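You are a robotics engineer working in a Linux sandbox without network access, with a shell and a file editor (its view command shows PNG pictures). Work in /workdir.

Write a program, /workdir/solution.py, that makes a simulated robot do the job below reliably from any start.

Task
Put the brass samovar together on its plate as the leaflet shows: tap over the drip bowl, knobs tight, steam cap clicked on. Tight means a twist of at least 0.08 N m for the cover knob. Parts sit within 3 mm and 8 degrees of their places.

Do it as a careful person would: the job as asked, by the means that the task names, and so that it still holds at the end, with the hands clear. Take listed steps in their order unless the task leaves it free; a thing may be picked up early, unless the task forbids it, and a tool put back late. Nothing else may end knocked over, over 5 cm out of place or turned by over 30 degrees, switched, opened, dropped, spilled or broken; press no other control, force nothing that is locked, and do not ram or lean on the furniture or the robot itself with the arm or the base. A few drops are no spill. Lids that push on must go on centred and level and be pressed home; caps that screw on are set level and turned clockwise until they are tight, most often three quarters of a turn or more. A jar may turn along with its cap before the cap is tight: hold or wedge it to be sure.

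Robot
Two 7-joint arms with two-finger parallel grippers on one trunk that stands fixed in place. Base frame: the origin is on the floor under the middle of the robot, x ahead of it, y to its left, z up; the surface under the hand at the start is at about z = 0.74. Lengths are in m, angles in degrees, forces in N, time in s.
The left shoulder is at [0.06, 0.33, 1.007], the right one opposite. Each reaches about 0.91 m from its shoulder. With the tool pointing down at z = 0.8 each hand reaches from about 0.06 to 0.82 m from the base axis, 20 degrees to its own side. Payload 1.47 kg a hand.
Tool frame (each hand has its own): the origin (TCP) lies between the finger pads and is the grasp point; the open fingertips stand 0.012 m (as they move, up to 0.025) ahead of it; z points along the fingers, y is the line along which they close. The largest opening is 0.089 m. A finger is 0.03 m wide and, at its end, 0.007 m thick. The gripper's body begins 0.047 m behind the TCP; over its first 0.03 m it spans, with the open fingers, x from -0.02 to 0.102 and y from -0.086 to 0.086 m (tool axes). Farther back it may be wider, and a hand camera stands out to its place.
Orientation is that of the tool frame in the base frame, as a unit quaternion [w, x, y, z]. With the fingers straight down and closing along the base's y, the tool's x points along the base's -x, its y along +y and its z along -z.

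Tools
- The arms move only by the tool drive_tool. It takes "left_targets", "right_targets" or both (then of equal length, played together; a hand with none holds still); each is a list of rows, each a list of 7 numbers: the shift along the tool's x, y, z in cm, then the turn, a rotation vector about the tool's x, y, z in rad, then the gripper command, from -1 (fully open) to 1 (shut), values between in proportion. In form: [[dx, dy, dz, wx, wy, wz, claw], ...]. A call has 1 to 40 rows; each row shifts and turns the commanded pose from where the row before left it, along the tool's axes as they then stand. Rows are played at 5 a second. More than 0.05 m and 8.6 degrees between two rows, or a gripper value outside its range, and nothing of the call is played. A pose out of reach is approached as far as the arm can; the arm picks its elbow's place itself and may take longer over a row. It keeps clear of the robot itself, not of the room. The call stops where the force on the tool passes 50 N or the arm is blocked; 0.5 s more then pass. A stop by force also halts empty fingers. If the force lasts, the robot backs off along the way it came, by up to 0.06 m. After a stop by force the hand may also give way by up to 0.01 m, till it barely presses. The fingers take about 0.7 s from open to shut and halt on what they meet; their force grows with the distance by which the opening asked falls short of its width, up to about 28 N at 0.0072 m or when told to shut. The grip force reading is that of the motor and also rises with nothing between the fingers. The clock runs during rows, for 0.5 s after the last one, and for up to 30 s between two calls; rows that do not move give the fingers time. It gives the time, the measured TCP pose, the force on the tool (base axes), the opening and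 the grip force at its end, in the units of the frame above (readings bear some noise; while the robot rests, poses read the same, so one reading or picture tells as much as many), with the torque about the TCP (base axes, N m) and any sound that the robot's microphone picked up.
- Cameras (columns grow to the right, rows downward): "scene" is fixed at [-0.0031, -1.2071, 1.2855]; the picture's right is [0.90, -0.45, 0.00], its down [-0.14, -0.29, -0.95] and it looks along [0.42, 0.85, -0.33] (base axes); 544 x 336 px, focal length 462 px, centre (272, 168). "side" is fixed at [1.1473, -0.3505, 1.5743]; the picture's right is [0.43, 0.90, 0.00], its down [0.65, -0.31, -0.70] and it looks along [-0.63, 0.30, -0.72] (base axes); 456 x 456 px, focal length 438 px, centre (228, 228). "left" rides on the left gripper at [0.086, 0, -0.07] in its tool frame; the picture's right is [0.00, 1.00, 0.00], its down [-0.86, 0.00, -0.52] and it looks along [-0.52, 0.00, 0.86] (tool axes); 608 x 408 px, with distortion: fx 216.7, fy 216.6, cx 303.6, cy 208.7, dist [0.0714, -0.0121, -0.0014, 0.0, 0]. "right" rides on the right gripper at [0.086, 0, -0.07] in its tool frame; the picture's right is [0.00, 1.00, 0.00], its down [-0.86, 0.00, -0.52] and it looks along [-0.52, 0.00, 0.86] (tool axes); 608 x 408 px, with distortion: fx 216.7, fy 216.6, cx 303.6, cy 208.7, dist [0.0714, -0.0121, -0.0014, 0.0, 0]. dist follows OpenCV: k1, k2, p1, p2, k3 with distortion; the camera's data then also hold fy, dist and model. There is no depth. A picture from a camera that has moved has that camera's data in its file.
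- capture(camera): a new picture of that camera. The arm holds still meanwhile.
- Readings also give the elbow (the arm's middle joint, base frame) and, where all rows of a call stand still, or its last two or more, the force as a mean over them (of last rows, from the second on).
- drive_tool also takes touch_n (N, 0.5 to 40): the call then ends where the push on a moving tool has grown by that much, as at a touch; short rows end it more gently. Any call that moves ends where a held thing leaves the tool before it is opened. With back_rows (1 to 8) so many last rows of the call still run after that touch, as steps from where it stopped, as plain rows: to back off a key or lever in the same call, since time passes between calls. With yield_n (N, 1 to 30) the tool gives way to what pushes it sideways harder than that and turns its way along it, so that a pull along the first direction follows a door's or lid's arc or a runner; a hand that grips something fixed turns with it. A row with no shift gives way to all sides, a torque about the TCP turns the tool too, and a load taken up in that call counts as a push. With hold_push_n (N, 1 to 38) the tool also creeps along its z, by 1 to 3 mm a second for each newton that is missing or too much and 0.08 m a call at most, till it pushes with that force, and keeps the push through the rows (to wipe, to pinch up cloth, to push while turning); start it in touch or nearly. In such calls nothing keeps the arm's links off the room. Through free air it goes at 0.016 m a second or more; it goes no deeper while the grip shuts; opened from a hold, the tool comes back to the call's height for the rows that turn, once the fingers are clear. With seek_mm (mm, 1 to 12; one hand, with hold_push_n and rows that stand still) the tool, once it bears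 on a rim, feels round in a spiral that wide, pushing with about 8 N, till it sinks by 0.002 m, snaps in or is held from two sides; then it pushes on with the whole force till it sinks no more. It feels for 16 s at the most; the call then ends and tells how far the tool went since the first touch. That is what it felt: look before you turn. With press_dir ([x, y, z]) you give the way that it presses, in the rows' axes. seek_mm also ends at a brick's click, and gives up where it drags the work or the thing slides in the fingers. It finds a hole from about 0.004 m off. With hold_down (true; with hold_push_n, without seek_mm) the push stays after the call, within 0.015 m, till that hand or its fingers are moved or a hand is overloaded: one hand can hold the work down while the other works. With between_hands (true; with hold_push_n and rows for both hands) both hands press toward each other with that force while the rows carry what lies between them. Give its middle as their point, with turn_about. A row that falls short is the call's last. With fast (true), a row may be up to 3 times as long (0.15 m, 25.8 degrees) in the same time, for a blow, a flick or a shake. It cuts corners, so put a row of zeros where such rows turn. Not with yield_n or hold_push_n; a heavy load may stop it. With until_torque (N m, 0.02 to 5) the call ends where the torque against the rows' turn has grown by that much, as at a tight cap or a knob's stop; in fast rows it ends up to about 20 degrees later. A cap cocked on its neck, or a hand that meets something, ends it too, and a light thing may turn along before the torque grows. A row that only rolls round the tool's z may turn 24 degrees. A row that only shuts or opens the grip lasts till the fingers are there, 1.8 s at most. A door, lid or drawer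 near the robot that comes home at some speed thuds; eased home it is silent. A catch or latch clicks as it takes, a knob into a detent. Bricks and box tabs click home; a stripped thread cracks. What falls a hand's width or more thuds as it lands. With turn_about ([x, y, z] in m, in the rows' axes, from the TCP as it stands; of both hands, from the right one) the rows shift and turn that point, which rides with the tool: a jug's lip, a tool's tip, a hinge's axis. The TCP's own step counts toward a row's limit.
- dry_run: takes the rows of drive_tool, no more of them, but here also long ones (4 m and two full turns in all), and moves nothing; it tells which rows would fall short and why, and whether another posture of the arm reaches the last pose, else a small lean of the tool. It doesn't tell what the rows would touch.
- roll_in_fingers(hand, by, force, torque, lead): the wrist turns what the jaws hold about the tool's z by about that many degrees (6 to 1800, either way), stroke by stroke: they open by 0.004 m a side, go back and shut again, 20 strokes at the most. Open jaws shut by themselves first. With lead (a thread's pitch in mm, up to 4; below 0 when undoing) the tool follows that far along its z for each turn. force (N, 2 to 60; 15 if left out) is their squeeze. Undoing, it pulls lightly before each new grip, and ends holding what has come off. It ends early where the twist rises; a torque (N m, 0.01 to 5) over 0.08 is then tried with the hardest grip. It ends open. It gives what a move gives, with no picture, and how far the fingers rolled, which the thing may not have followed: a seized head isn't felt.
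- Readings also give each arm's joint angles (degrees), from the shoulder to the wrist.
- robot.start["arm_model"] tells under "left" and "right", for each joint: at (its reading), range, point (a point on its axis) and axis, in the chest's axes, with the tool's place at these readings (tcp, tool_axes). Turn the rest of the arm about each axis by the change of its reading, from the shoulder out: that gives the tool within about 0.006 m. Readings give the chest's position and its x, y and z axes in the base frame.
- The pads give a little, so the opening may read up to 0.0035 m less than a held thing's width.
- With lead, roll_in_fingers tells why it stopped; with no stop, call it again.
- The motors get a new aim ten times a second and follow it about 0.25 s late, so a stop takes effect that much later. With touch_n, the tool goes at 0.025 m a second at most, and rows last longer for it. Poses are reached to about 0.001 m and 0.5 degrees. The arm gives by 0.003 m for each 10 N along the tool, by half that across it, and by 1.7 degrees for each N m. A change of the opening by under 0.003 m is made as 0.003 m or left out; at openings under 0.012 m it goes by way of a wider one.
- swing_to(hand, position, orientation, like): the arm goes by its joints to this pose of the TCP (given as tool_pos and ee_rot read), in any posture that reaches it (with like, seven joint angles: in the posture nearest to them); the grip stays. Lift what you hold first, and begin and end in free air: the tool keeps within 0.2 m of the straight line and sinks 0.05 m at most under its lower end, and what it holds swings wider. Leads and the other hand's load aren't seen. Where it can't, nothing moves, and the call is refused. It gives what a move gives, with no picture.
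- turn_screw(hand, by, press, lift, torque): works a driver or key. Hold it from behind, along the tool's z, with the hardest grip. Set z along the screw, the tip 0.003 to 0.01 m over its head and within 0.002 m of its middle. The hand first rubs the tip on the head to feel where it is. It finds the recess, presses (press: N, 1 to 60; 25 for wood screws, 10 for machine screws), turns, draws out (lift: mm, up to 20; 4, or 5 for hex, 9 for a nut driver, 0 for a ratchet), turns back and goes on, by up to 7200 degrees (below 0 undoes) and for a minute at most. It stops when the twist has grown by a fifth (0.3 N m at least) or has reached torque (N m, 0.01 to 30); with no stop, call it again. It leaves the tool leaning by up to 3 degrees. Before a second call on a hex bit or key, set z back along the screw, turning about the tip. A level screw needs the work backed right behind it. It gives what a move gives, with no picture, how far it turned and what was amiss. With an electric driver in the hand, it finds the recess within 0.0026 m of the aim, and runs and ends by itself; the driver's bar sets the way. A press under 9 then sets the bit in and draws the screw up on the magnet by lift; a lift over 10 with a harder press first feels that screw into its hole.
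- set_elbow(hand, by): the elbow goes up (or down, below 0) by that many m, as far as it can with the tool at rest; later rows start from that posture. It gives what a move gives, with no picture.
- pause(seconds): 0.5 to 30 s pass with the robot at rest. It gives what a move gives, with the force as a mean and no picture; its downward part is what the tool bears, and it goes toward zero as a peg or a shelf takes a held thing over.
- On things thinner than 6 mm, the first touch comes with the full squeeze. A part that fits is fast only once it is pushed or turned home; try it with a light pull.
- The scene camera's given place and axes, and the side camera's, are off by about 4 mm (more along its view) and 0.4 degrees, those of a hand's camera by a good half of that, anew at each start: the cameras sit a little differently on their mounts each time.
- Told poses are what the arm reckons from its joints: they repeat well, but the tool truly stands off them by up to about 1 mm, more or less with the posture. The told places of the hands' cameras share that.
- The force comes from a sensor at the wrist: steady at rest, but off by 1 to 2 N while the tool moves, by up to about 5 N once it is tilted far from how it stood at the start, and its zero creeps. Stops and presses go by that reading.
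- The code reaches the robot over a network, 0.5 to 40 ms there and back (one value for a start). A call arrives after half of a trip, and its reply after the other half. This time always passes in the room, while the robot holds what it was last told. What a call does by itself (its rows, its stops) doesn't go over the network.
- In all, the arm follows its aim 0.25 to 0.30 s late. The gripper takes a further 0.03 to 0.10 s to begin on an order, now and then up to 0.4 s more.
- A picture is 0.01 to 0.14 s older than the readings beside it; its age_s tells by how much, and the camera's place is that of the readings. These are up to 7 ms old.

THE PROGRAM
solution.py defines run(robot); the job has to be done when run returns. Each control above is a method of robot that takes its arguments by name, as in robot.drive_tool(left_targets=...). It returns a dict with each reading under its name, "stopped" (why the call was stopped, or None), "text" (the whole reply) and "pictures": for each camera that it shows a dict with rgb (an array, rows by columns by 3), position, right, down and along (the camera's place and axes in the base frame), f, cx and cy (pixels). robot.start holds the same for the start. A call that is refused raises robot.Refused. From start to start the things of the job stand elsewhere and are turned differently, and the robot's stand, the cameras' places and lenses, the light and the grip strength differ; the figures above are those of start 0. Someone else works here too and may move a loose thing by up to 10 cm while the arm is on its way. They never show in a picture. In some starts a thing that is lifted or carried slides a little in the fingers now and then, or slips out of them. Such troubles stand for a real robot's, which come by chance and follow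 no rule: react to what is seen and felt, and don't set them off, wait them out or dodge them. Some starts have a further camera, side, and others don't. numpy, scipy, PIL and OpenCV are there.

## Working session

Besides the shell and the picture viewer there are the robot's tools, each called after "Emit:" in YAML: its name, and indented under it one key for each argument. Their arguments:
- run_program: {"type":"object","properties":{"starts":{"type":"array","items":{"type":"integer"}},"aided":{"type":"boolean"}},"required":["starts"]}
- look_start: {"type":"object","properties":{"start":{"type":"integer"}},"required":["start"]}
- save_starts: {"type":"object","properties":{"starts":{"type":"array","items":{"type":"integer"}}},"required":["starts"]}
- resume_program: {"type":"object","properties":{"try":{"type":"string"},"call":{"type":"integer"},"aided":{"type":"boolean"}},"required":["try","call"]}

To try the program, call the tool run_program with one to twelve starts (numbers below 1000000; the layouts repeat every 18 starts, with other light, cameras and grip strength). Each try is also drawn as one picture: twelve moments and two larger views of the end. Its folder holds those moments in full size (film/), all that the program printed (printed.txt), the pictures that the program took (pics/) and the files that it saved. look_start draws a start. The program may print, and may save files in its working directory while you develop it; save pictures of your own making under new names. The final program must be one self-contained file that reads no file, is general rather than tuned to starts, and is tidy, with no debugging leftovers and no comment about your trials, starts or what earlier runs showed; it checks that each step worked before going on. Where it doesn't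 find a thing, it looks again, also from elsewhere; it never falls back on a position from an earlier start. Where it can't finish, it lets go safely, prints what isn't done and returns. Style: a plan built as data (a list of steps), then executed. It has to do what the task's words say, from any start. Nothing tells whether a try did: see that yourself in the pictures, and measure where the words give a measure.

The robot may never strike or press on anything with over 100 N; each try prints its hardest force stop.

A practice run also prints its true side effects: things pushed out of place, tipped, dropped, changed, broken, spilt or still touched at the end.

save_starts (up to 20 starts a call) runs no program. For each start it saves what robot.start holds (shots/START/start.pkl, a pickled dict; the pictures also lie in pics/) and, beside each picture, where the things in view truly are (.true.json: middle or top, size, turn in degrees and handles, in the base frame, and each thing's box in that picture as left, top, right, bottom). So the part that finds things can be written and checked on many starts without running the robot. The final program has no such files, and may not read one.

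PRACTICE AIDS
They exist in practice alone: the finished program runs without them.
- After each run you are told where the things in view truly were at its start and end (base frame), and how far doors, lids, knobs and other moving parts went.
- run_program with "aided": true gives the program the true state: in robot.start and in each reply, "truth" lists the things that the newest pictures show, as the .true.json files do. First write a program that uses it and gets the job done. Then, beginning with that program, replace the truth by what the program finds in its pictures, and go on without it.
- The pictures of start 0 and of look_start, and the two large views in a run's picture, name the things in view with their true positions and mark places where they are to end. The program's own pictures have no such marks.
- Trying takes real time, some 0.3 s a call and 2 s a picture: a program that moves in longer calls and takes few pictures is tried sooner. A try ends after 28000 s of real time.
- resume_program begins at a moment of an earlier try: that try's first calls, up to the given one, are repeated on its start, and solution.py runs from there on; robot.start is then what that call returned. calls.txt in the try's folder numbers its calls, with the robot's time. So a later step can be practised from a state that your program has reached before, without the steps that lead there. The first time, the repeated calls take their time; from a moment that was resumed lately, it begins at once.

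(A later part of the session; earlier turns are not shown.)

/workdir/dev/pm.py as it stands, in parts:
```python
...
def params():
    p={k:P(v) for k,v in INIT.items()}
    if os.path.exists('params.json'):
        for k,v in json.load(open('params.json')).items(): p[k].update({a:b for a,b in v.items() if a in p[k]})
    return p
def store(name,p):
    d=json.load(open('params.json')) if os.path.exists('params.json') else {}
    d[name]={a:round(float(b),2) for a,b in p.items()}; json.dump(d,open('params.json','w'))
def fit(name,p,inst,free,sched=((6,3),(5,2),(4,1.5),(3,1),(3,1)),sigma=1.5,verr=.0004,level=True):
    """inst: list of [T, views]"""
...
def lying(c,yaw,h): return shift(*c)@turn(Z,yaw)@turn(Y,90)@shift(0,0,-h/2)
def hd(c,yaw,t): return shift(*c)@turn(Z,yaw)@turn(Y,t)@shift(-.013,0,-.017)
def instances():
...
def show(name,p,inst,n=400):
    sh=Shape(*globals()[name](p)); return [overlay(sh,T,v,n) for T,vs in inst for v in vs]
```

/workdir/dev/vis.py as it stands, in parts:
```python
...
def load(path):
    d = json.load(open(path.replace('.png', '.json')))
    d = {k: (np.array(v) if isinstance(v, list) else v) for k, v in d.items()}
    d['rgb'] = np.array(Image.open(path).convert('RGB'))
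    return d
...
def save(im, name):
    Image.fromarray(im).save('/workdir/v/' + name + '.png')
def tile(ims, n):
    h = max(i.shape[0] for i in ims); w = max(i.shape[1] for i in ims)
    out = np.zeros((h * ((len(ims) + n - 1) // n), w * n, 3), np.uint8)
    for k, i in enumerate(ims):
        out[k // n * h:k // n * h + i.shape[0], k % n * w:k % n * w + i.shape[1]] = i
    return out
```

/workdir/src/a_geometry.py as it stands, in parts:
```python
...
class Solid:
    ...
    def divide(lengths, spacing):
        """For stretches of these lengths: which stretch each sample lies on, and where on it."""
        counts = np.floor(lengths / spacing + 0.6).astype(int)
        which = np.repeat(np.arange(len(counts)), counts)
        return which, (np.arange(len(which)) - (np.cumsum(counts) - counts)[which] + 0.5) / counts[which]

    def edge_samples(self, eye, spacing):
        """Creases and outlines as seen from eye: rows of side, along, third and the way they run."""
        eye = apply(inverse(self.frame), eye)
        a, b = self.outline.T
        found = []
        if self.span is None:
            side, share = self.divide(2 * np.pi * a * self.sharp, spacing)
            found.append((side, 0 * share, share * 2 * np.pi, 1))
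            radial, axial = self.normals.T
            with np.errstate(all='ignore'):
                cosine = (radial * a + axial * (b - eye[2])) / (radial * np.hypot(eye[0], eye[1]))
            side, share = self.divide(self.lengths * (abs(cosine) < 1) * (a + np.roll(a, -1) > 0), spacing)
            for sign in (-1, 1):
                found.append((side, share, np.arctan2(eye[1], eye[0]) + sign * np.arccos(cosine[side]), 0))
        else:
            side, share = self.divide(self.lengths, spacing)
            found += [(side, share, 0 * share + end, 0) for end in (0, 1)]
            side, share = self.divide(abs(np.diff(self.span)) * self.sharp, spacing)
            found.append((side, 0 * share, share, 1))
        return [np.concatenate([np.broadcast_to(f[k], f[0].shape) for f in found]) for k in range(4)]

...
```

```bash
cd /workdir && cat dev/pm.py dev/data.py dev/lib.py dev/vis.py dev/base0.py; cat dev/params.json
```

```text
from data import *
class P(dict):
    __getattr__=dict.__getitem__
def mirror(h): return h+[(a,-b) for a,b in h[::-1] if b]
def plate(p):
    half=[(p.x0,p.y0),(p.x1,p.y1),(p.x2,p.y2),(p.x3,p.y3),(p.x4,p.y4),(p.x5,p.y5),(p.x6,p.y6),(p.x7,p.y7),(p.x8,p.y8),(p.x9,p.y9)]
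    ring=lambda a,b:[(a,p.floor),(b,p.floor),(b,p.top),(a+p.ch,p.top),(a,p.top-p.ch)]
    return [Solid('steel',mirror(half),(0,p.floor+p.rim)) ,Solid('steel',ring(p.Ri,p.Ro)),Solid('steel',ring(p.ri,p.ro),None,placed(-p.d))]
def foot(p):
    return [Solid('brass',[(0,0),(p.R,0),(p.R,p.z1),(p.r2,p.z2),(p.r3,p.z3),(p.r3,p.z4),(p.r5,p.H),(p.r6,p.H),(p.r7,p.z7),(p.r7,p.z8),(0,p.z8)])]
def bowl(p):
    return [Solid('brass',[(0,0),(p.r0,0),(p.r0,p.z1),(p.r1,p.z1),(p.r1,p.z2),(p.R,p.z3),(p.R,p.H),(p.ri,p.H),(p.ri,p.z4),(p.r5,p.z5),(0,p.z5)])]
def crown(p):
    return [Solid('brass',[(p.b,0),(p.r0,0),(p.r0,p.z1),(p.R,p.z2),(p.R,p.H),(p.r3,p.H),(p.r4,p.z4),(p.r4,p.z5),(p.r6,p.z5),(p.r6,p.z7),(p.b,p.z7)])]
def cover(p):
    return [Solid('brass',[(p.ri,p.z1),(p.l0,p.z1),(p.l0,0),(p.l1,0),(p.l1,p.z1),(p.R,p.z1),(p.R,p.z2),(p.rc,p.z3),(p.rc,p.H),(p.ri,p.H)]),
            rod('steel',p.sr,(0,p.s,p.sz),(0,p.s,p.sh)),rod('steel',p.sr,(0,-p.s,p.sz),(0,-p.s,p.sh)),rod('brass',p.vr,(-p.v,0,p.sz),(-p.v,0,p.vh))]
def tube(p): return [rod('copper',p.R,(0,0,0),(0,0,p.H),p.r)]
def knob(p): return [Solid('black',[(0,p.bz),(p.b,p.bz),(p.b,0),(p.r,0),(p.r,p.z1),(p.R,p.z2),(p.R,p.z3),(p.rt,p.H),(0,p.H)])]
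def cap(p): return [Solid('steel',[(0,p.bz),(p.b,p.bz),(p.b,0),(p.R,0),(p.R,p.z1),(p.rt,p.H),(0,p.H)])]
def lid(p): return [Solid('white',[(0,0),(p.r0,0),(p.r0,p.z1),(p.R,p.z1),(p.R,p.z2),(p.r3,p.z3),(0,p.z3)]),Solid('blue',[(0,p.z3),(p.r4,p.z3),(p.r5,p.z5),(p.r6,p.H),(0,p.H)])]
ACROSS=pose(np.array([[0,0,1],[1,0,0],[0,1,0.]]))
SIDEWAYS=pose(np.array([[1,0,0],[0,0,-1],[0,1,0.]]))
def lever(p):
    half=[(p.a0,p.b0),(p.a1,p.b1),(p.a2,p.b2),(p.a3,p.H)]
    return [Solid('brass',[(0,0),(p.r,0),(p.r,p.z1),(p.R,p.z1),(p.R,p.z2),(0,p.z2)]),Solid('brass',half+[(-a,b) for a,b in half[::-1]],(-p.t,p.t),ACROSS)]
def handle(p):
    return [Solid('brass',[(-p.t,0),(p.t,0),(p.t,p.z1),(p.bx-3,p.z3),(p.bx-3,p.z4),(-p.t,p.z2)],(-p.w,p.w),SIDEWAYS),
            Solid('black',[(0,-p.L),(p.r-p.c,-p.L),(p.r,p.c2-p.L),(p.r,p.L-p.c2),(p.r-p.c,p.L),(0,p.L)],None,placed(p.bx,0,p.bz,Y))]
def tank(p):
    body=[(0,0),(p.r0,0),(p.r0,p.z0),(p.r1,p.z0),(p.r2,p.z2),(p.R,p.z3),(p.R,p.z4),(p.R+.01,p.H),(p.ri,p.H),(p.ri,p.z5),(p.r6,p.z6),(p.r7,p.z7),(p.r8,p.z7),(p.r8,p.z8),(0,p.z8)]
    out=[Solid('brass',body)]
    for s in(1,-1):
        ys=lambda a,b:sorted((s*a,s*b))
        out+= [box('brass',(-p.sw,p.sw),ys(p.si1,p.so),(p.sz0,p.sz1)),box('brass',(-p.sw,p.sw),ys(p.R-1,p.si0),(p.sz0,p.sz1)),
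               box('brass',(-p.sw,-p.sv),ys(p.si0,p.si1),(p.sz0,p.sz1)),box('brass',(p.sv,p.sw),ys(p.si0,p.si1),(p.sz0,p.sz1))]
    out+=[rod('brass',p.pr,(-52,0,p.pz),(-p.tx+p.tr,0,p.pz)),rod('brass',p.tr,(-p.tx,0,p.tz0),(-p.tx,0,p.tz1),p.tb),
          rod('brass',p.qr,(-p.tx-p.tr,0,p.qz),(-p.qx,0,p.qz-p.qd)),rod('brass',p.qr,(-p.qx,0,p.qz-p.qd),(-p.qx2,0,p.qz2))]
    return out
def pot(p):
    out=[Solid('white',[(0,0),(p.r0,0),(p.r0,p.z0),(p.r1,p.z1),(p.r2,p.z2),(p.R,p.z3),(p.r4,p.z4),(p.r5,p.z5),(p.rn,p.zn),(p.ri,p.zn),(p.ri,p.zf),(0,p.zf)]),
         Solid('blue',[(p.ri,p.zn),(p.rn,p.zn),(p.rn,p.H),(p.ri,p.H)])]
    sp=[(p.s0,p.t0),(p.s1,p.t1),(p.s2,p.t2)]; hd=[(p.h0,p.g0),(p.h1,p.g1),(p.h2,p.g2),(p.h3,p.g3),(p.h4,p.g4)]
    out+=[rod('white',p.sr,(0,*a),(0,*b)) for a,b in zip(sp,sp[1:])]+[rod('white',p.hr,(0,*a),(0,*b)) for a,b in zip(hd,hd[1:])]
    return out
INIT=dict(
plate=dict(x0=67,y0=14,x1=57,y1=41,x2=38,y2=62,x3=16,y3=75,x4=-12,y4=79,x5=-40,y5=76,x6=-128,y6=50,x7=-144,y7=41,x8=-156,y8=27,x9=-163,y9=9,floor=5,rim=0,top=10,ch=1.5,Ri=45.6,Ro=49.5,ri=22.5,ro=26,d=108),
foot=dict(R=45,z1=6,r2=33,z2=13,r3=21,z3=18,z4=34,r5=25,H=50,r6=20,r7=18.5,z7=48.5,z8=39),
bowl=dict(r0=22,z1=5,r1=19,z2=8,R=36,z3=21,H=34,ri=33,z4=23,r5=18,z5=9),
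crown=dict(b=20.5,r0=24,z1=14,R=30,z2=24,H=36,r3=28.5,r4=27,z4=34.5,z5=28,r6=16,z7=14),
cover=dict(ri=20.7,z1=6,l0=52,l1=56,R=61,z2=8,rc=24,z3=12,H=23,sr=2.5,s=46,sz=10,sh=20,vr=4.5,v=44,vh=17),
tube=dict(R=20,H=140,r=17.5),
knob=dict(bz=10,b=2.7,r=6,z1=12,R=10.5,z2=17,z3=26,rt=6,H=30),
cap=dict(bz=9,b=4.7,R=8.5,z1=15,rt=3,H=21),
lid=dict(r0=17,z1=7,R=24,z2=10,r3=7,z3=16,r4=6,r5=7.5,z5=27,r6=4,H=31),
lever=dict(r=4.5,z1=16,R=8,z2=20,a0=4,b0=20,a1=15,b1=32,a2=13,b2=43,a3=4,H=50,t=2.5),
handle=dict(t=1.5,z1=20,z2=23,z3=22,z4=25,bx=21,bz=27,w=8,L=25,r=6.5,c=2,c2=2),
tank=dict(r0=18,z0=10,r1=26,r2=46,z2=25,R=60,z3=48,z4=100,H=125,ri=57,z5=50,r6=43,z6=28,r7=32,z7=26,r8=20.6,z8=16,sw=11.5,sv=8.5,si0=64,si1=68,so=71,sz0=82,sz1=102,pr=5,pz=38,tx=88,tr=8,tb=5,tz0=29,tz1=47,qr=3.5,qz=38,qx=108,qd=3,qx2=112,qz2=22),
pot=dict(r0=26,z0=6,r1=30,z1=9,r2=40,z2=22,R=42,z3=32,r4=38,z4=44,r5=30,z5=53,rn=24,zn=57,ri=18,zf=50,H=68,s0=38,t0=30,s1=56,t1=42,s2=64,t2=60,sr=4.5,h0=-36,g0=46,h1=-56,g1=48,h2=-65,g2=38,h3=-60,g3=25,h4=-40,g4=22,hr=3.5))
def params():
    p={k:P(v) for k,v in INIT.items()}
    if os.path.exists('params.json'):
        for k,v in json.load(open('params.json')).items(): p[k].update({a:b for a,b in v.items() if a in p[k]})
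    return p
def store(name,p):
    d=json.load(open('params.json')) if os.path.exists('params.json') else {}
    d[name]={a:round(float(b),2) for a,b in p.items()}; json.dump(d,open('params.json','w'))
def fit(name,p,inst,free,sched=((6,3),(5,2),(4,1.5),(3,1),(3,1)),sigma=1.5,verr=.0004,level=True):
    """inst: list of [T, views]"""
    fn=globals()[name]; p0=dict(p); views=[v for T,vs in inst for v in vs]
    n=len(free)+6*len(inst)+3*len(views); drift=np.zeros(n)
    for v in views:
        if not hasattr(v,'eye0'): v.eye0=v.eye.copy()
        v.eye=v.eye0.copy()
    for reach,blur in sched:
        S=fn(p); sh=Shape(*S); alt=[fn(P(p,**{k:p[k]+.1})) for k in free]; rows=[]; vi=0
        for ii,(T,vs) in enumerate(inst):
            for v in vs:
                eye=apply(inverse(T),v.eye[:3,3]); c=apply(T,sh.middle); sp=v.pixel_size(c)*2
                for si,s in enumerate(S):
                    side,al,th,way=s.edge_samples(eye,sp); pts,w=s.edges(eye,sp)
                    if not len(pts): continue
                    k=~sh.hides(pts,eye)&v.shows(v.project(apply(T,pts)))
                    if not k.any(): continue
                    Pw=apply(T,pts[k]); px,nn,g=v.edge_frames(Pw,w[k]@T[:3,:3].T); o,st=v.edge_peaks(px,nn,reach)
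                    J=np.zeros((k.sum(),n))
                    for j,a in enumerate(alt): J[:,j]=np.sum((apply(T,a[si].points(side[k],al[k],th[k]))-Pw)*g,1)*10
                    b=len(free)+6*ii; J[:,b:b+6]=np.c_[g,np.cross(Pw-c,g)]
                    b=len(free)+6*len(inst)+3*vi; J[:,b:b+3]=-g
                    rows.append((J,o,st))
                vi+=1
        pr=[1/sigma**2]*len(free)
        for T,vs in inst: pr+=[1/.01**2]*3+([1/.0005**2]*2 if level and tilt_of(T)<2 else [1/.2**2]*2)+[1/.2**2]
        pr+=[1/verr**2]*3*len(views)
        ch,sup,N=solve_edges(*map(np.concatenate,zip(*rows)),np.diag(pr)*2,drift,blur); drift+=ch
        for j,k in enumerate(free): p[k]+=ch[j]
        for ii,I in enumerate(inst):
            b=len(free)+6*ii; I[0]=shift(ch[b:b+3])@spin(ch[b+3:b+6],apply(I[0],sh.middle))@I[0]
        for vi,v in enumerate(views):
            b=len(free)+6*len(inst)+3*vi; v.eye=shift(drift[b:b+3])@v.eye0
    print(name,'support %.2f'%sup.mean(),{k:round(float(p[k]),1) for k in free})
    for T,vs in inst: print('    ',T[:3,3].round(4),'tilt %.1f'%tilt_of(T),'yaw %.1f'%heading(T[:3,0]))
def overlay(sh,T,v,n=400,margin=1.15,dots=True):
    c=apply(T,sh.middle); d=unit(c-v.eye[:3,3]); u=unit(np.cross(d,Z) if abs(d[2])<.95 else np.cross(d,X)); w=np.cross(u,d)
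    F=pose(np.array([u,w,-d]).T,c); res=sh.radius*2*margin/n
    im=plane(v,F,n,n,res,0)
    if dots:
        pts,_=sh.edges(apply(inverse(T),v.eye[:3,3]),res*5); q=apply(inverse(F),apply(T,pts)); D=np.linalg.norm(c-v.eye[:3,3])
        q=q[:,:2]*(D/(D-q[:,2]))[:,None]/res*[1,-1]+n/2
        for a,b in q.astype(int):
            if 0<=a<n-1 and 0<=b<n-1: im[b:b+2,a:a+2]=(255,0,60) if n<0 else (0,60,255) if sh.solids[0].colour in('brass','copper') else (255,0,0)
    return im
V=cached('004_start0'); W=cached('004_start14')
def up(x,y,z,yaw=0): return shift(x,y,z)@turn(Z,yaw)
def lying(c,yaw,h): return shift(*c)@turn(Z,yaw)@turn(Y,90)@shift(0,0,-h/2)
def hd(c,yaw,t): return shift(*c)@turn(Z,yaw)@turn(Y,t)@shift(-.013,0,-.017)
def instances():
    if os.path.exists('inst.pkl'): saved=pickle.load(open('inst.pkl','rb'))
    else: saved={}
    I=dict(plate=[[up(.529,-.02,.752),V[0:3]],[up(.529,.03,.752),W[0:3]]],
    foot=[[up(.333,.134,.752),V[3:6]],[up(.38,.19,.752),W[6:9]]],
    bowl=[[up(.32,.271,.752),V[9:12]]],
    tank=[[up(.685,.212,.74,87),V[6:9]],[up(.564,.245,.752),W[9:12]]],
    crown=[[up(.52,-.17,.752),V[24:27]],[up(.52,-.12,.752),W[24:27]]],
    cover=[[up(.385,-.198,.752,17),V[27:30]],[up(.395,-.155,.752),W[27:30]]],
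    tube=[[lying((.458,.52,.76),90,.14),V[18:21]]],
    lid=[[up(.686,-.032,.74),V[21:24]]],
    lever=[[up(.569,.44,.74,97),V[15:18]],[up(.439,.444,.752,58),W[18:21]]],
    knob=[[lying((.566,-.475,.7505),-20,.03),V[42:45]],[lying((.43,-.362,.7625),0,.03),W[33:36]],[lying((.474,-.285,.7625),0,.03),W[36:39]]],
    cap=[[lying((.493,-.285,.7605),150,.021),V[30:33]],[lying((.463,-.439,.7485),0,.021),W[42:45]]],
    handle=[[hd((.512,.356,.757),-117,43),V[12:15]],[hd((.426,-.397,.757),28,43),V[39:42]],[hd((.571,.466,.75),88,64),W[21:24]],[hd((.571,-.387,.766),-140,-160),W[39:42]]],
    pot=[[up(.58,-.305,.752,10),V[33:35]],[up(.58,-.255,.752,10),W[30:32]]])
    for k,Ts in saved.items():
        for i,T in enumerate(Ts): I[k][i][0]=T
    return I
def keep(name,inst):
    saved=pickle.load(open('inst.pkl','rb')) if os.path.exists('inst.pkl') else {}
    saved[name]=[T for T,vs in inst]; pickle.dump(saved,open('inst.pkl','wb'))
def show(name,p,inst,n=400):
    sh=Shape(*globals()[name](p)); return [overlay(sh,T,v,n) for T,vs in inst for v in vs]
from lib import *
def run_views(run):
    fs=sorted(f for f in glob.glob(f'../runs/{run}/pics/*.png') if '/000_' not in f)
    log=pickle.load(open(f'../runs/{run}/log.pkl','rb'))
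    V=[]
    for h in('left','right'):
        items=[(f,l) for f,l in zip(fs,log) if l[2]==h]
        if not items: continue
        pics=[dict(l[6],rgb=load(f)['rgb']) for f,l in items]
        told=[inverse(quat_pose(l[3],l[4]))@camera_pose(p) for p,(f,l) in zip(pics,items)]
        tm=pose(Rotation.from_matrix([t[:3,:3] for t in told]).mean().as_matrix(),np.mean([t[:3,3] for t in told],0))
        op=[p for p,(f,l) in zip(pics,items) if len(l)<8 or l[7][h+'_finger_gap']>.088]
        mount,sup=calibrate_mount(op[:12])
        for p,(f,l) in zip(pics,items):
            tool=camera_pose(p)@inverse(tm)
            v=View(p,tool@mount); v.tool=tool; v.name=l[0]; v.hand=h; v.mount=mount; v.q=l[5]; v.log=l; v.told=tm
            v.free[240:]=0
            V.append(v)
    return V
def truth(s):
    th={}
    for f in sorted(glob.glob(f'../shots/{s}/pics/*.true.json')):
        for t in json.load(open(f))['things']: th[(t['name'],tuple(t['centre']))]=t
    return list(th.values())
def plane(v,T,w,h,res,grid=0.01):
    j,i=np.meshgrid(np.arange(w)-w/2+.5,np.arange(h)-h/2+.5)
    P=apply(T,np.stack([j*res,-i*res,0*j],-1))
    uv=v.project(P).astype(np.float32)-.5
    im=cv2.remap((255*(v.rgb/255.)**.7).astype(np.uint8),uv[...,0],uv[...,1],cv2.INTER_CUBIC)
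    if grid:
        for k in range(-100,100):
            a=int(round(w/2+k*grid/res)); b=int(round(h/2+k*grid/res)); col=(255,0,0) if k%5 else (0,0,255)
            if 0<=a<w: im[::(4 if k else 1),a]=col
            if 0<=b<h: im[b,::(4 if k else 1)]=col
    return im
def cached(run):
    f=f'/workdir/dev/cache_{run}.pkl'
    if not os.path.exists(f): pickle.dump([v.__dict__ for v in run_views(run)],open(f,'wb'))
    out=[]
    for d in pickle.load(open(f,'rb')):
        v=View.__new__(View); v.__dict__.update(d); out.append(v)
    return out
import glob,os,sys,json,pickle,time
os.environ.setdefault('OPENBLAS_NUM_THREADS','1')
for _f in sorted(glob.glob('/workdir/src/*.py')):
    exec(compile(open(_f).read(),_f,'exec'))
from vis import load,save,tile
def quat_pose(p,q): return pose(Rotation.from_quat([q[1],q[2],q[3],q[0]]).as_matrix(),p)
import numpy as np, cv2, json
from PIL import Image
def load(path):
    d = json.load(open(path.replace('.png', '.json')))
    d = {k: (np.array(v) if isinstance(v, list) else v) for k, v in d.items()}
    d['rgb'] = np.array(Image.open(path).convert('RGB'))
    return d
def project(c, P):
    P = np.asarray(P, float) - c['position']
    z = P @ c['along']; x = P @ c['right'] / z; y = P @ c['down'] / z
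    if 'dist' in c:
        k1, k2, p1, p2, k3 = c['dist']
        r2 = np.minimum(x * x + y * y, 4.0); g = 1 + k1 * r2 + k2 * r2 ** 2 + k3 * r2 ** 3
        x, y = x * g + 2 * p1 * x * y + p2 * (r2 + 2 * x * x), y * g + p1 * (r2 + 2 * y * y) + 2 * p2 * x * y
    return np.stack([c['f'] * x + c['cx'], c.get('fy', c['f']) * y + c['cy']], -1)
def ortho(c, o, u, v, w, h, res):
    j, i = np.meshgrid(np.arange(w) - w / 2, np.arange(h) - h / 2)
    P = np.array(o) + j[..., None] * res * np.array(u) + i[..., None] * res * np.array(v)
    uv = project(c, P).astype(np.float32)
    return cv2.remap(c['rgb'], uv[..., 0] - .5, uv[..., 1] - .5, cv2.INTER_CUBIC)
def save(im, name):
    Image.fromarray(im).save('/workdir/v/' + name + '.png')
def tile(ims, n):
    h = max(i.shape[0] for i in ims); w = max(i.shape[1] for i in ims)
    out = np.zeros((h * ((len(ims) + n - 1) // n), w * n, 3), np.uint8)
    for k, i in enumerate(ims):
        out[k // n * h:k // n * h + i.shape[0], k % n * w:k % n * w + i.shape[1]] = i
    return out
import numpy as np, time, pickle
from scipy.spatial.transform import Rotation as Rot

def q2R(q):
    return Rot.from_quat([q[1], q[2], q[3], q[0]]).as_matrix()
def R2q(R):
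    x, y, z, w = Rot.from_matrix(R).as_quat()
    return [float(w), float(x), float(y), float(z)]
def rot(axis, deg):
    a = np.array({'x': (1, 0, 0), 'y': (0, 1, 0), 'z': (0, 0, 1)}[axis] if isinstance(axis, str) else axis, float)
    return Rot.from_rotvec(a / np.linalg.norm(a) * np.radians(deg)).as_matrix()
DOWN = np.diag([-1., 1., -1.])

class Bot:
    def __init__(s, robot):
        s.r = robot; s.last = robot.start; s.claw = {'left': -1., 'right': -1.}
    def pose(s, h):
        return np.array(s.last[h + '_tool_pos']), q2R(s.last[h + '_ee_rot'])
    def rows(s, p0, R0, p1, R1, claw, step=0.03, turn=7.):
        rv = Rot.from_matrix(R0.T @ R1).as_rotvec()
        n = int(max(1, np.ceil(np.linalg.norm(p1 - p0) / step), np.ceil(np.degrees(np.linalg.norm(rv)) / turn)))
        out = []
        for i in range(n):
            Ri = R0 @ Rot.from_rotvec(rv * i / n).as_matrix()
            out.append([float(v) for v in (*(Ri.T @ (p1 - p0) / n * 100), *(rv / n), claw)])
        return out
    def drive(s, h, rows, **k):
        for i in range(0, len(rows), 40):
            s.last = s.r.drive_tool(**{h + '_targets': rows[i:i + 40]}, **k)
            if s.last['stopped']:
                print('stopped', s.last['stopped']); break
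        return s.last
    def move(s, h, p, R=None, step=0.03, **k):
        p0, R0 = s.pose(h)
        R = R0 if R is None else R
        return s.drive(h, s.rows(p0, R0, np.array(p, float), R, s.claw[h], step), **k)
    def grip(s, h, c, n=1):
        s.claw[h] = c
        return s.drive(h, [[0, 0, 0, 0, 0, 0, c]] * n)
    def swing(s, h, p, R, **k):
        s.last = s.r.swing_to(hand=h, position=[float(v) for v in p], orientation=R2q(R), **k)
        return s.last
    def cap(s, cam):
        r = s.r.capture(camera=cam)
        return r
{"foot": {"R": 45.0, "z1": 7.56, "r2": 33.0, "z2": 13.0, "r3": 23.99, "z3": 19.7, "z4": 36.01, "r5": 27.05, "H": 50.0, "r6": 21.89, "r7": 20.6, "z7": 48.37, "z8": 36.89}, "bowl": {"r0": 21.32, "z1": 5.0, "r1": 19.0, "z2": 8.0, "R": 36.0, "z3": 19.85, "H": 34.0, "ri": 32.8, "z4": 22.34, "r5": 19.12, "z5": 6.96}, "crown": {"b": 20.5, "r0": 23.94, "z1": 11.41, "R": 30.0, "z2": 23.19, "H": 36.0, "r3": 27.7, "r4": 26.51, "z4": 34.55, "z5": 25.98, "r6": 16.82, "z7": 11.94}, "cover": {"ri": 20.1, "z1": 6.0, "l0": 52.0, "l1": 56.0, "R": 61.0, "z2": 6.24, "rc": 24.67, "z3": 8.55, "H": 23.0, "sr": 2.46, "s": 46.41, "sz": 10.0, "sh": 18.14, "vr": 4.98, "v": 43.5, "vh": 15.5}, "plate": {"x0": 67.97, "y0": 14.2, "x1": 57.86, "y1": 41.11, "x2": 39.22, "y2": 62.21, "x3": 16.35, "y3": 74.87, "x4": -11.25, "y4": 79.35, "x5": -39.26, "y5": 74.75, "x6": -128.95, "y6": 49.72, "x7": -143.19, "y7": 42.04, "x8": -157.17, "y8": 26.35, "x9": -163.81, "y9": 9.3, "floor": 5.84, "rim": 0.0, "top": 9.45, "ch": 0.01, "Ri": 47.16, "Ro": 47.12, "ri": 22.53, "ro": 22.56, "d": 109.95}, "tube": {"R": 20.0, "H": 140.0, "r": 18.62}}
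```

View /workdir/v/leafA.png

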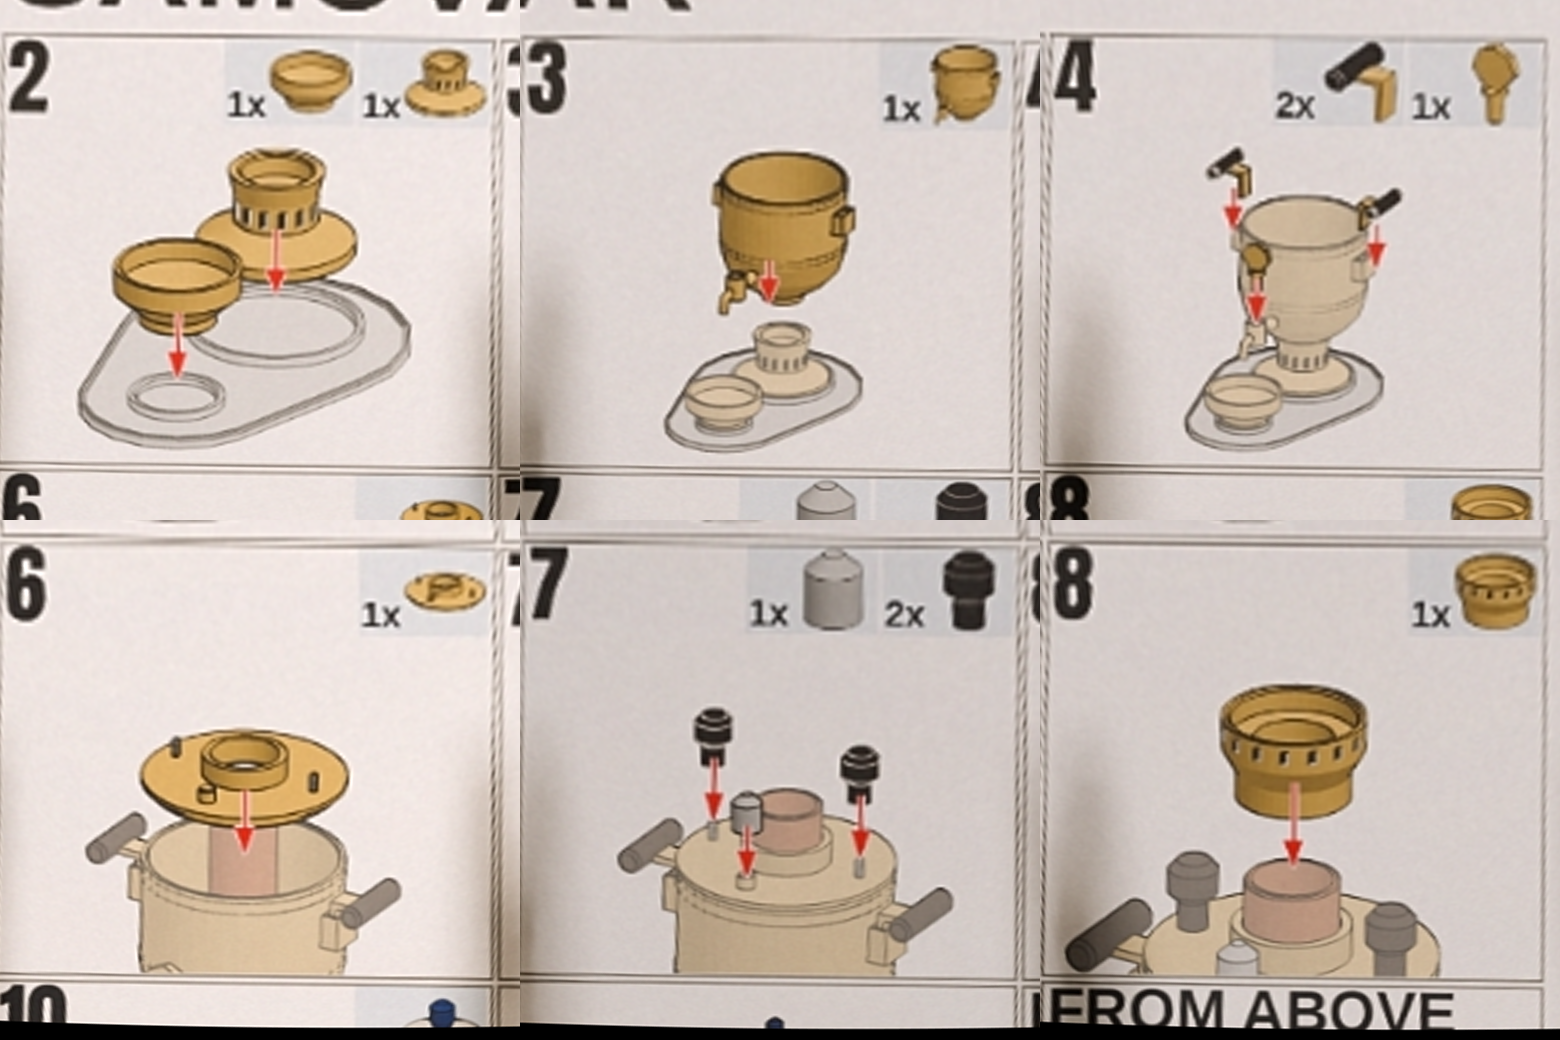

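View /workdir/start0/pics/000_side.png

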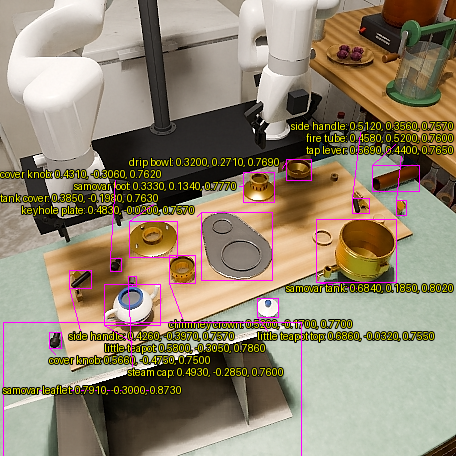

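```bash
cd /workdir && cat show_true.py; python3 - <<'E'
import json
d=json.load(open('/workdir/shots/0/pics/000_side.true.json'))
print(d.keys())
for t in d['things']: print({k:v for k,v in t.items() if k!='box'})
E
cat dev/t1.py dev/t2.py
```

```text
import json,sys,glob
for s in range(18):
    th={}
    for f in sorted(glob.glob(f'shots/{s}/pics/*.true.json')):
        for t in json.load(open(f))['things']:
            th[(t['name'],tuple(t['centre']))]=t
    print('start',s)
    for k,t in sorted(th.items()):
        print('   ',t['name'].ljust(18),t['centre'],t['size'],t['yaw'],t['tilt'],t['foot_top_z'],{a:b for a,b in t.items() if a not in('name','centre','size','yaw','tilt','foot_top_z','box')})
dict_keys(['time_s', 'things'])
{'name': 'keyhole plate', 'centre': [0.483, -0.02, 0.757], 'size': [0.164, 0.235, 0.01], 'yaw': -90.0, 'tilt': 0, 'foot_top_z': [0.752, 0.762]}
{'name': 'samovar foot', 'centre': [0.333, 0.134, 0.777], 'size': [0.09, 0.09, 0.05], 'yaw': -172.0, 'tilt': 0, 'foot_top_z': [0.752, 0.802]}
{'name': 'drip bowl', 'centre': [0.32, 0.271, 0.769], 'size': [0.072, 0.072, 0.034], 'yaw': -13.0, 'tilt': 0, 'foot_top_z': [0.752, 0.786]}
{'name': 'samovar tank', 'centre': [0.684, 0.185, 0.802], 'size': [0.142, 0.176, 0.125], 'yaw': -3.0, 'tilt': 0, 'foot_top_z': [0.74, 0.865]}
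{'name': 'tap lever', 'centre': [0.569, 0.44, 0.765], 'size': [0.03, 0.016, 0.05], 'yaw': -173.0, 'tilt': 0, 'foot_top_z': [0.74, 0.79]}
{'name': 'fire tube', 'centre': [0.458, 0.52, 0.76], 'size': [0.04, 0.04, 0.14], 'yaw': 0.0, 'tilt': 90, 'foot_top_z': [0.734, 0.786]}
{'name': 'tank cover', 'centre': [0.385, -0.198, 0.763], 'size': [0.122, 0.122, 0.023], 'yaw': -73.0, 'tilt': 0, 'foot_top_z': [0.752, 0.775]}
{'name': 'side handle', 'centre': [0.512, 0.356, 0.757], 'size': [0.03, 0.05, 0.034], 'yaw': -117.0, 'tilt': 43, 'foot_top_z': [0.734, 0.78]}
{'name': 'side handle', 'centre': [0.426, -0.397, 0.757], 'size': [0.03, 0.05, 0.034], 'yaw': 28.0, 'tilt': 43, 'foot_top_z': [0.734, 0.78]}
{'name': 'chimney crown', 'centre': [0.52, -0.17, 0.77], 'size': [0.06, 0.06, 0.036], 'yaw': -90.0, 'tilt': 0, 'foot_top_z': [0.752, 0.788]}
{'name': 'little teapot', 'centre': [0.58, -0.305, 0.786], 'size': [0.135, 0.084, 0.068], 'yaw': -80.0, 'tilt': 0, 'foot_top_z': [0.752, 0.82]}
{'name': 'little teapot top', 'centre': [0.686, -0.032, 0.755], 'size': [0.048, 0.048, 0.031], 'yaw': -158.0, 'tilt': 0, 'foot_top_z': [0.74, 0.771]}
{'name': 'cover knob', 'centre': [0.431, -0.306, 0.762], 'size': [0.021, 0.021, 0.03], 'yaw': 139.0, 'tilt': 90, 'foot_top_z': [0.752, 0.773]}
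{'name': 'cover knob', 'centre': [0.566, -0.475, 0.75], 'size': [0.021, 0.021, 0.03], 'yaw': -114.0, 'tilt': 90, 'foot_top_z': [0.738, 0.763]}
{'name': 'steam cap', 'centre': [0.493, -0.285, 0.76], 'size': [0.017, 0.017, 0.021], 'yaw': 153.0, 'tilt': 90, 'foot_top_z': [0.752, 0.769]}
{'name': 'samovar leaflet', 'centre': [0.791, -0.3, 0.873], 'size': [0.42, 0.193, 0.265], 'yaw': -98.0, 'tilt': 0, 'foot_top_z': [0.74, 1.005]}
from pm import *
p=params(); I=instances(); ims=[]
for n in('foot','bowl','crown','cover'):
    fit(n,p[n],I[n],[],sched=((6,3),(4,2)))
    ims+=show(n,p[n],I[n][:1],480)
save(tile(ims[0::3]+ims[1::3]+ims[2::3],4),'o1')
from pm import *
p=params(); I=instances(); ims=[]
p['foot'].update(r3=23.3,r5=27,r6=20.5,r7=19,z8=39)
F=dict(foot='z1 r2 z2 r3 z3 z4 r5 r6 r7 z7 z8',bowl='r0 z3 ri z4 r5 z5',crown='r0 z1 z2 r3 r4 z4 z5 r6 z7',cover='ri z2 rc z3 sr s sh vr v vh',
 plate='x0 y0 x1 y1 x2 y2 x3 y3 x4 y4 x5 y5 x6 y6 x7 y7 x8 y8 x9 y9 floor top ch Ri Ro ri ro d',tube='r')
for n in F:
    fit(n,p[n],I[n],F[n].split()); store(n,p[n]); keep(n,I[n])
for n in('tank','pot'):
    fit(n,p[n],I[n],[],sched=((8,4),(6,3),(4,2))); keep(n,I[n])
ims=show('tank',p['tank'],I['tank'],500)+show('pot',p['pot'],I['pot'],500)+show('plate',p['plate'],I['plate'][:1],500)[:2]
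save(tile(ims,4),'o1')
```

```bash
cd /workdir && python3 - <<'E'
s=open('src/a_geometry.py').read()
old=s[s.index("            side, share = self.divide(2 * np.pi * a * self.sharp, spacing)"):s.index("            side, share = self.divide(self.lengths * (abs(cosine) < 1)")]
new='''            radial, axial = self.normals.T
            with np.errstate(all='ignore'):
                cosine = (radial * a + axial * (b - eye[2])) / (radial * np.hypot(eye[0], eye[1]))
            side, share = self.divide(2 * np.pi * a, spacing)
            toward = eye[0] * np.cos(share * 2 * np.pi) + eye[1] * np.sin(share * 2 * np.pi) - a[side]
            facing = [radial[s] * toward + axial[s] * (eye[2] - b[side]) > 0 for s in (side, side - 1)]
            keep = self.sharp[side] | (facing[0] != facing[1])
            found.append((side[keep], 0 * share[keep], share[keep] * 2 * np.pi, 1))
'''
open('src/a_geometry.py','w').write(s.replace(old,new))
E
cd dev && cat > t3.py <<'E'
from pm import *
p=params(); I=instances(); ims=[]
for n in('knob','cap','lid','lever','handle'):
    for inst in I[n]:
        fit(n,p[n],[inst],[],sched=((12,6),(8,4),(6,3),(4,2)))
    ims+=show(n,p[n],I[n],260)
save(tile(ims,6),'o1')
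E
python3 t3.py
```

```text
knob support 0.64 {}
     [ 0.5525 -0.4677  0.7505] tilt 90.7 yaw 165.3
knob support 0.46 {}
     [ 0.4153 -0.3598  0.7607] tilt 88.3 yaw -4.6
knob support 0.20 {}
     [ 0.4616 -0.283   0.7577] tilt 75.0 yaw -1.0
cap support 0.65 {}
     [ 0.5018 -0.2896  0.7603] tilt 91.5 yaw -32.1
cap support 0.25 {}
     [ 0.4553 -0.4393  0.7429] tilt 76.2 yaw 2.8
lid support 0.77 {}
     [ 0.686  -0.03    0.7404] tilt 0.0 yaw -0.3
lever support 0.44 {}
     [0.57   0.4399 0.7396] tilt 0.0 yaw 97.5
lever support 0.58 {}
     [0.4416 0.4446 0.7521] tilt 0.0 yaw 57.7
handle support 0.64 {}
     [0.5215 0.3743 0.7543] tilt 45.3 yaw -117.0
handle support 0.66 {}
     [ 0.4079 -0.4059  0.7535] tilt 43.3 yaw 27.4
handle support 0.60 {}
     [0.5728 0.4462 0.7545] tilt 65.6 yaw 87.0
handle support 0.22 {}
     [ 0.5586 -0.3986  0.772 ] tilt 161.2 yaw 40.0
```

View /workdir/v/o1.png

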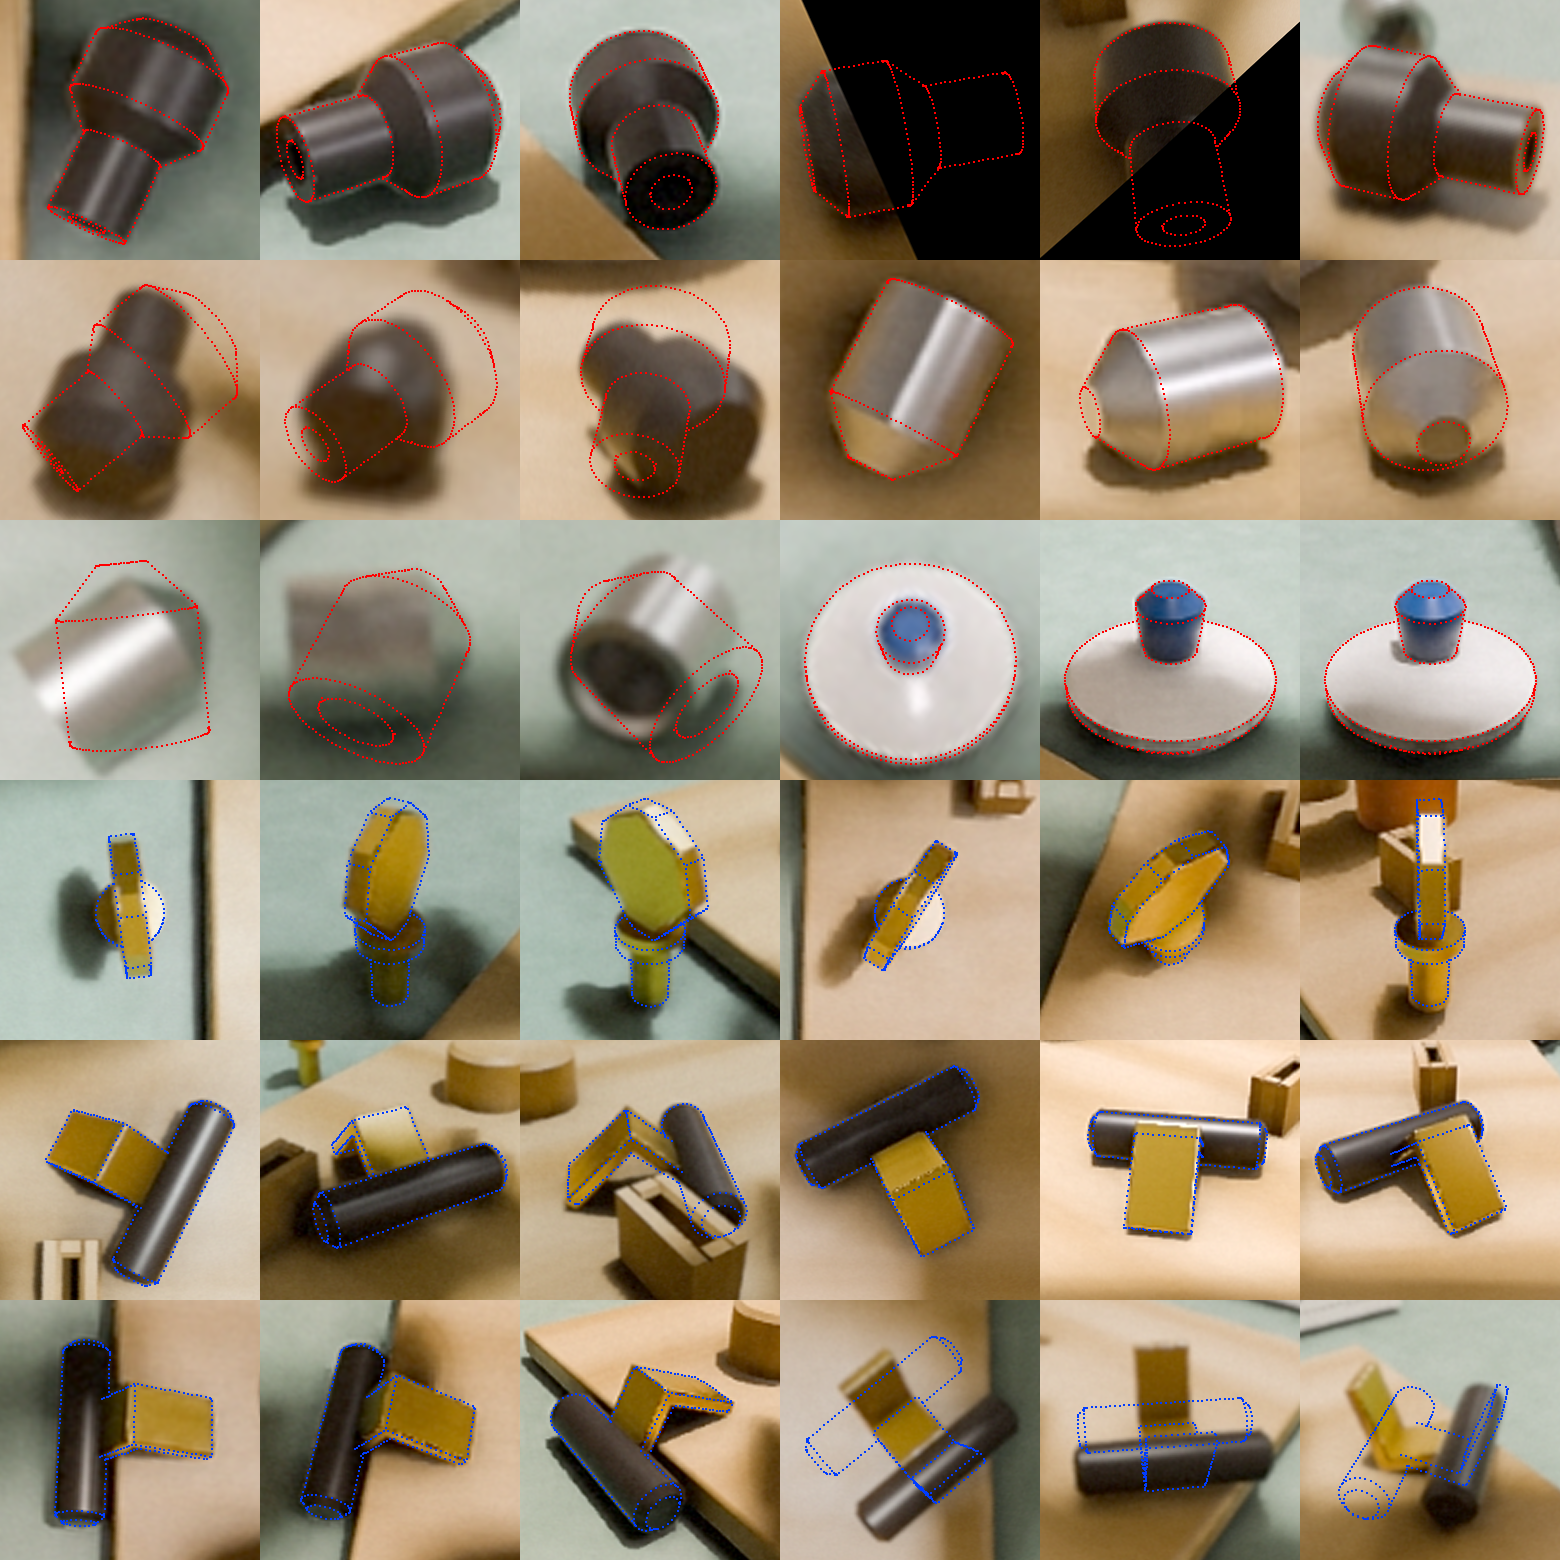

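```bash
cd /workdir/dev && python3 - <<'E'
s=open('pm.py').read()
s=s.replace("def fit(name,p,inst,free,sched=((6,3),(5,2),(4,1.5),(3,1),(3,1)),sigma=1.5,verr=.0004,level=True):","def fit(name,p,inst,free,sched=((6,3),(5,2),(4,1.5),(3,1),(3,1)),sigma=1.5,verr=.0004,level=True,zs=.01):")
s=s.replace("pr+=[1/.01**2]*3+","pr+=[1/.01**2]*2+[1/zs**2]+")
open('pm.py','w').write(s)
E
cat > t4.py <<'E'
from pm import *
p=params(); I=instances(); ims=[]
def search(n,inst,cands):
    best=None
    import io,contextlib
    for T in cands:
        b=io.StringIO(); J=[T,inst[1]]
        with contextlib.redirect_stdout(b): fit(n,p[n],[J],[],sched=((10,5),(6,3),(4,2)))
        s=float(b.getvalue().split()[2])
        if best is None or s>best[0]: best=(s,J[0])
    inst[0]=best[1]; print(n,best[0])
search('knob',I['knob'][2],[lying((.474,-.285,.7625),a,.03) for a in range(0,360,40)])
search('cap',I['cap'][1],[lying((.463,-.439,.7485),a,.021) for a in range(0,360,40)])
search('handle',I['handle'][3],[hd((.571,-.387,.766),a,b) for a in(-140,40) for b in(160,-160)])
del I['knob'][1][1][:2]
p['lever'].update(a0=3)
F=dict(knob='b r z1 z2 z3 rt',cap='b z1 rt',lid='z1 z2 r3 z3 r4 r5 z5 r6',lever='r z1 z2 a0 b1 a1 a2 b2 a3 t',handle='t z1 z2 z3 z4 bx bz w r c c2')
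for n in F:
    fit(n,p[n],I[n],[],sched=((12,6),(8,4),(6,3),(4,2)))
    fit(n,p[n],I[n],F[n].split()); store(n,p[n]); keep(n,I[n])
    ims+=show(n,p[n],I[n],260)
save(tile(ims,6),'o1')
E
python3 t4.py
```

```text
knob 0.5
cap 0.5
handle 0.58
knob support 0.58 {}
     [ 0.5525 -0.4677  0.7505] tilt 90.7 yaw 165.3
     [ 0.4156 -0.3598  0.761 ] tilt 89.8 yaw -16.0
     [ 0.4872 -0.2751  0.7616] tilt 89.8 yaw -166.3
knob support 0.64 {'b': 3.5, 'r': 6.3, 'z1': 12.2, 'z2': 15.9, 'z3': 25.8, 'rt': 6.8}
     [ 0.5525 -0.4676  0.7506] tilt 90.8 yaw 166.8
     [ 0.416  -0.3616  0.76  ] tilt 89.7 yaw -15.0
     [ 0.4871 -0.2754  0.7614] tilt 90.2 yaw 88.8
cap support 0.57 {}
     [ 0.5018 -0.2896  0.7603] tilt 91.5 yaw -32.1
     [ 0.4574 -0.4294  0.748 ] tilt 90.9 yaw 147.8
cap support 0.64 {'b': 6.3, 'z1': 16.0, 'rt': 2.9}
     [ 0.5021 -0.2896  0.76  ] tilt 90.4 yaw -48.3
     [ 0.4578 -0.4292  0.7475] tilt 90.6 yaw 165.3
lid support 0.77 {}
     [ 0.686  -0.03    0.7404] tilt 0.0 yaw -0.3
lid support 0.81 {'z1': 7.0, 'z2': 10.0, 'r3': 7.0, 'z3': 16.1, 'r4': 6.1, 'r5': 7.4, 'z5': 27.8, 'r6': 3.9}
     [ 0.6862 -0.03    0.7402] tilt 0.0 yaw -0.5
lever support 0.51 {}
     [0.57   0.4399 0.7397] tilt 0.0 yaw 97.4
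     [0.4416 0.4446 0.7522] tilt 0.0 yaw 57.8
lever support 0.72 {'r': 4.9, 'z1': 17.8, 'z2': 21.3, 'a0': 2.4, 'b1': 33.1, 'a1': 14.9, 'a2': 11.0, 'b2': 44.0, 'a3': 0.0, 't': 2.7}
     [0.5697 0.4399 0.7403] tilt 0.0 yaw 97.4
     [0.4416 0.4447 0.7515] tilt 0.0 yaw 56.9
handle support 0.62 {}
     [0.5215 0.3743 0.7543] tilt 45.3 yaw -117.0
     [ 0.4079 -0.4059  0.7535] tilt 43.3 yaw 27.4
     [0.5728 0.4462 0.7545] tilt 65.6 yaw 87.0
     [ 0.5864 -0.3746  0.773 ] tilt 154.9 yaw -140.2
handle support 0.73 {'t': 1.7, 'z1': 21.4, 'z2': 25.4, 'z3': 22.0, 'z4': 25.4, 'bx': 20.7, 'bz': 26.6, 'w': 7.7, 'r': 6.6, 'c': 2.2, 'c2': 2.1}
     [0.5209 0.3741 0.7534] tilt 42.7 yaw -117.1
     [ 0.408  -0.4057  0.7534] tilt 41.6 yaw 27.2
     [0.5725 0.446  0.7537] tilt 63.1 yaw 87.3
     [ 0.5851 -0.3753  0.775 ] tilt 159.0 yaw -139.7
```

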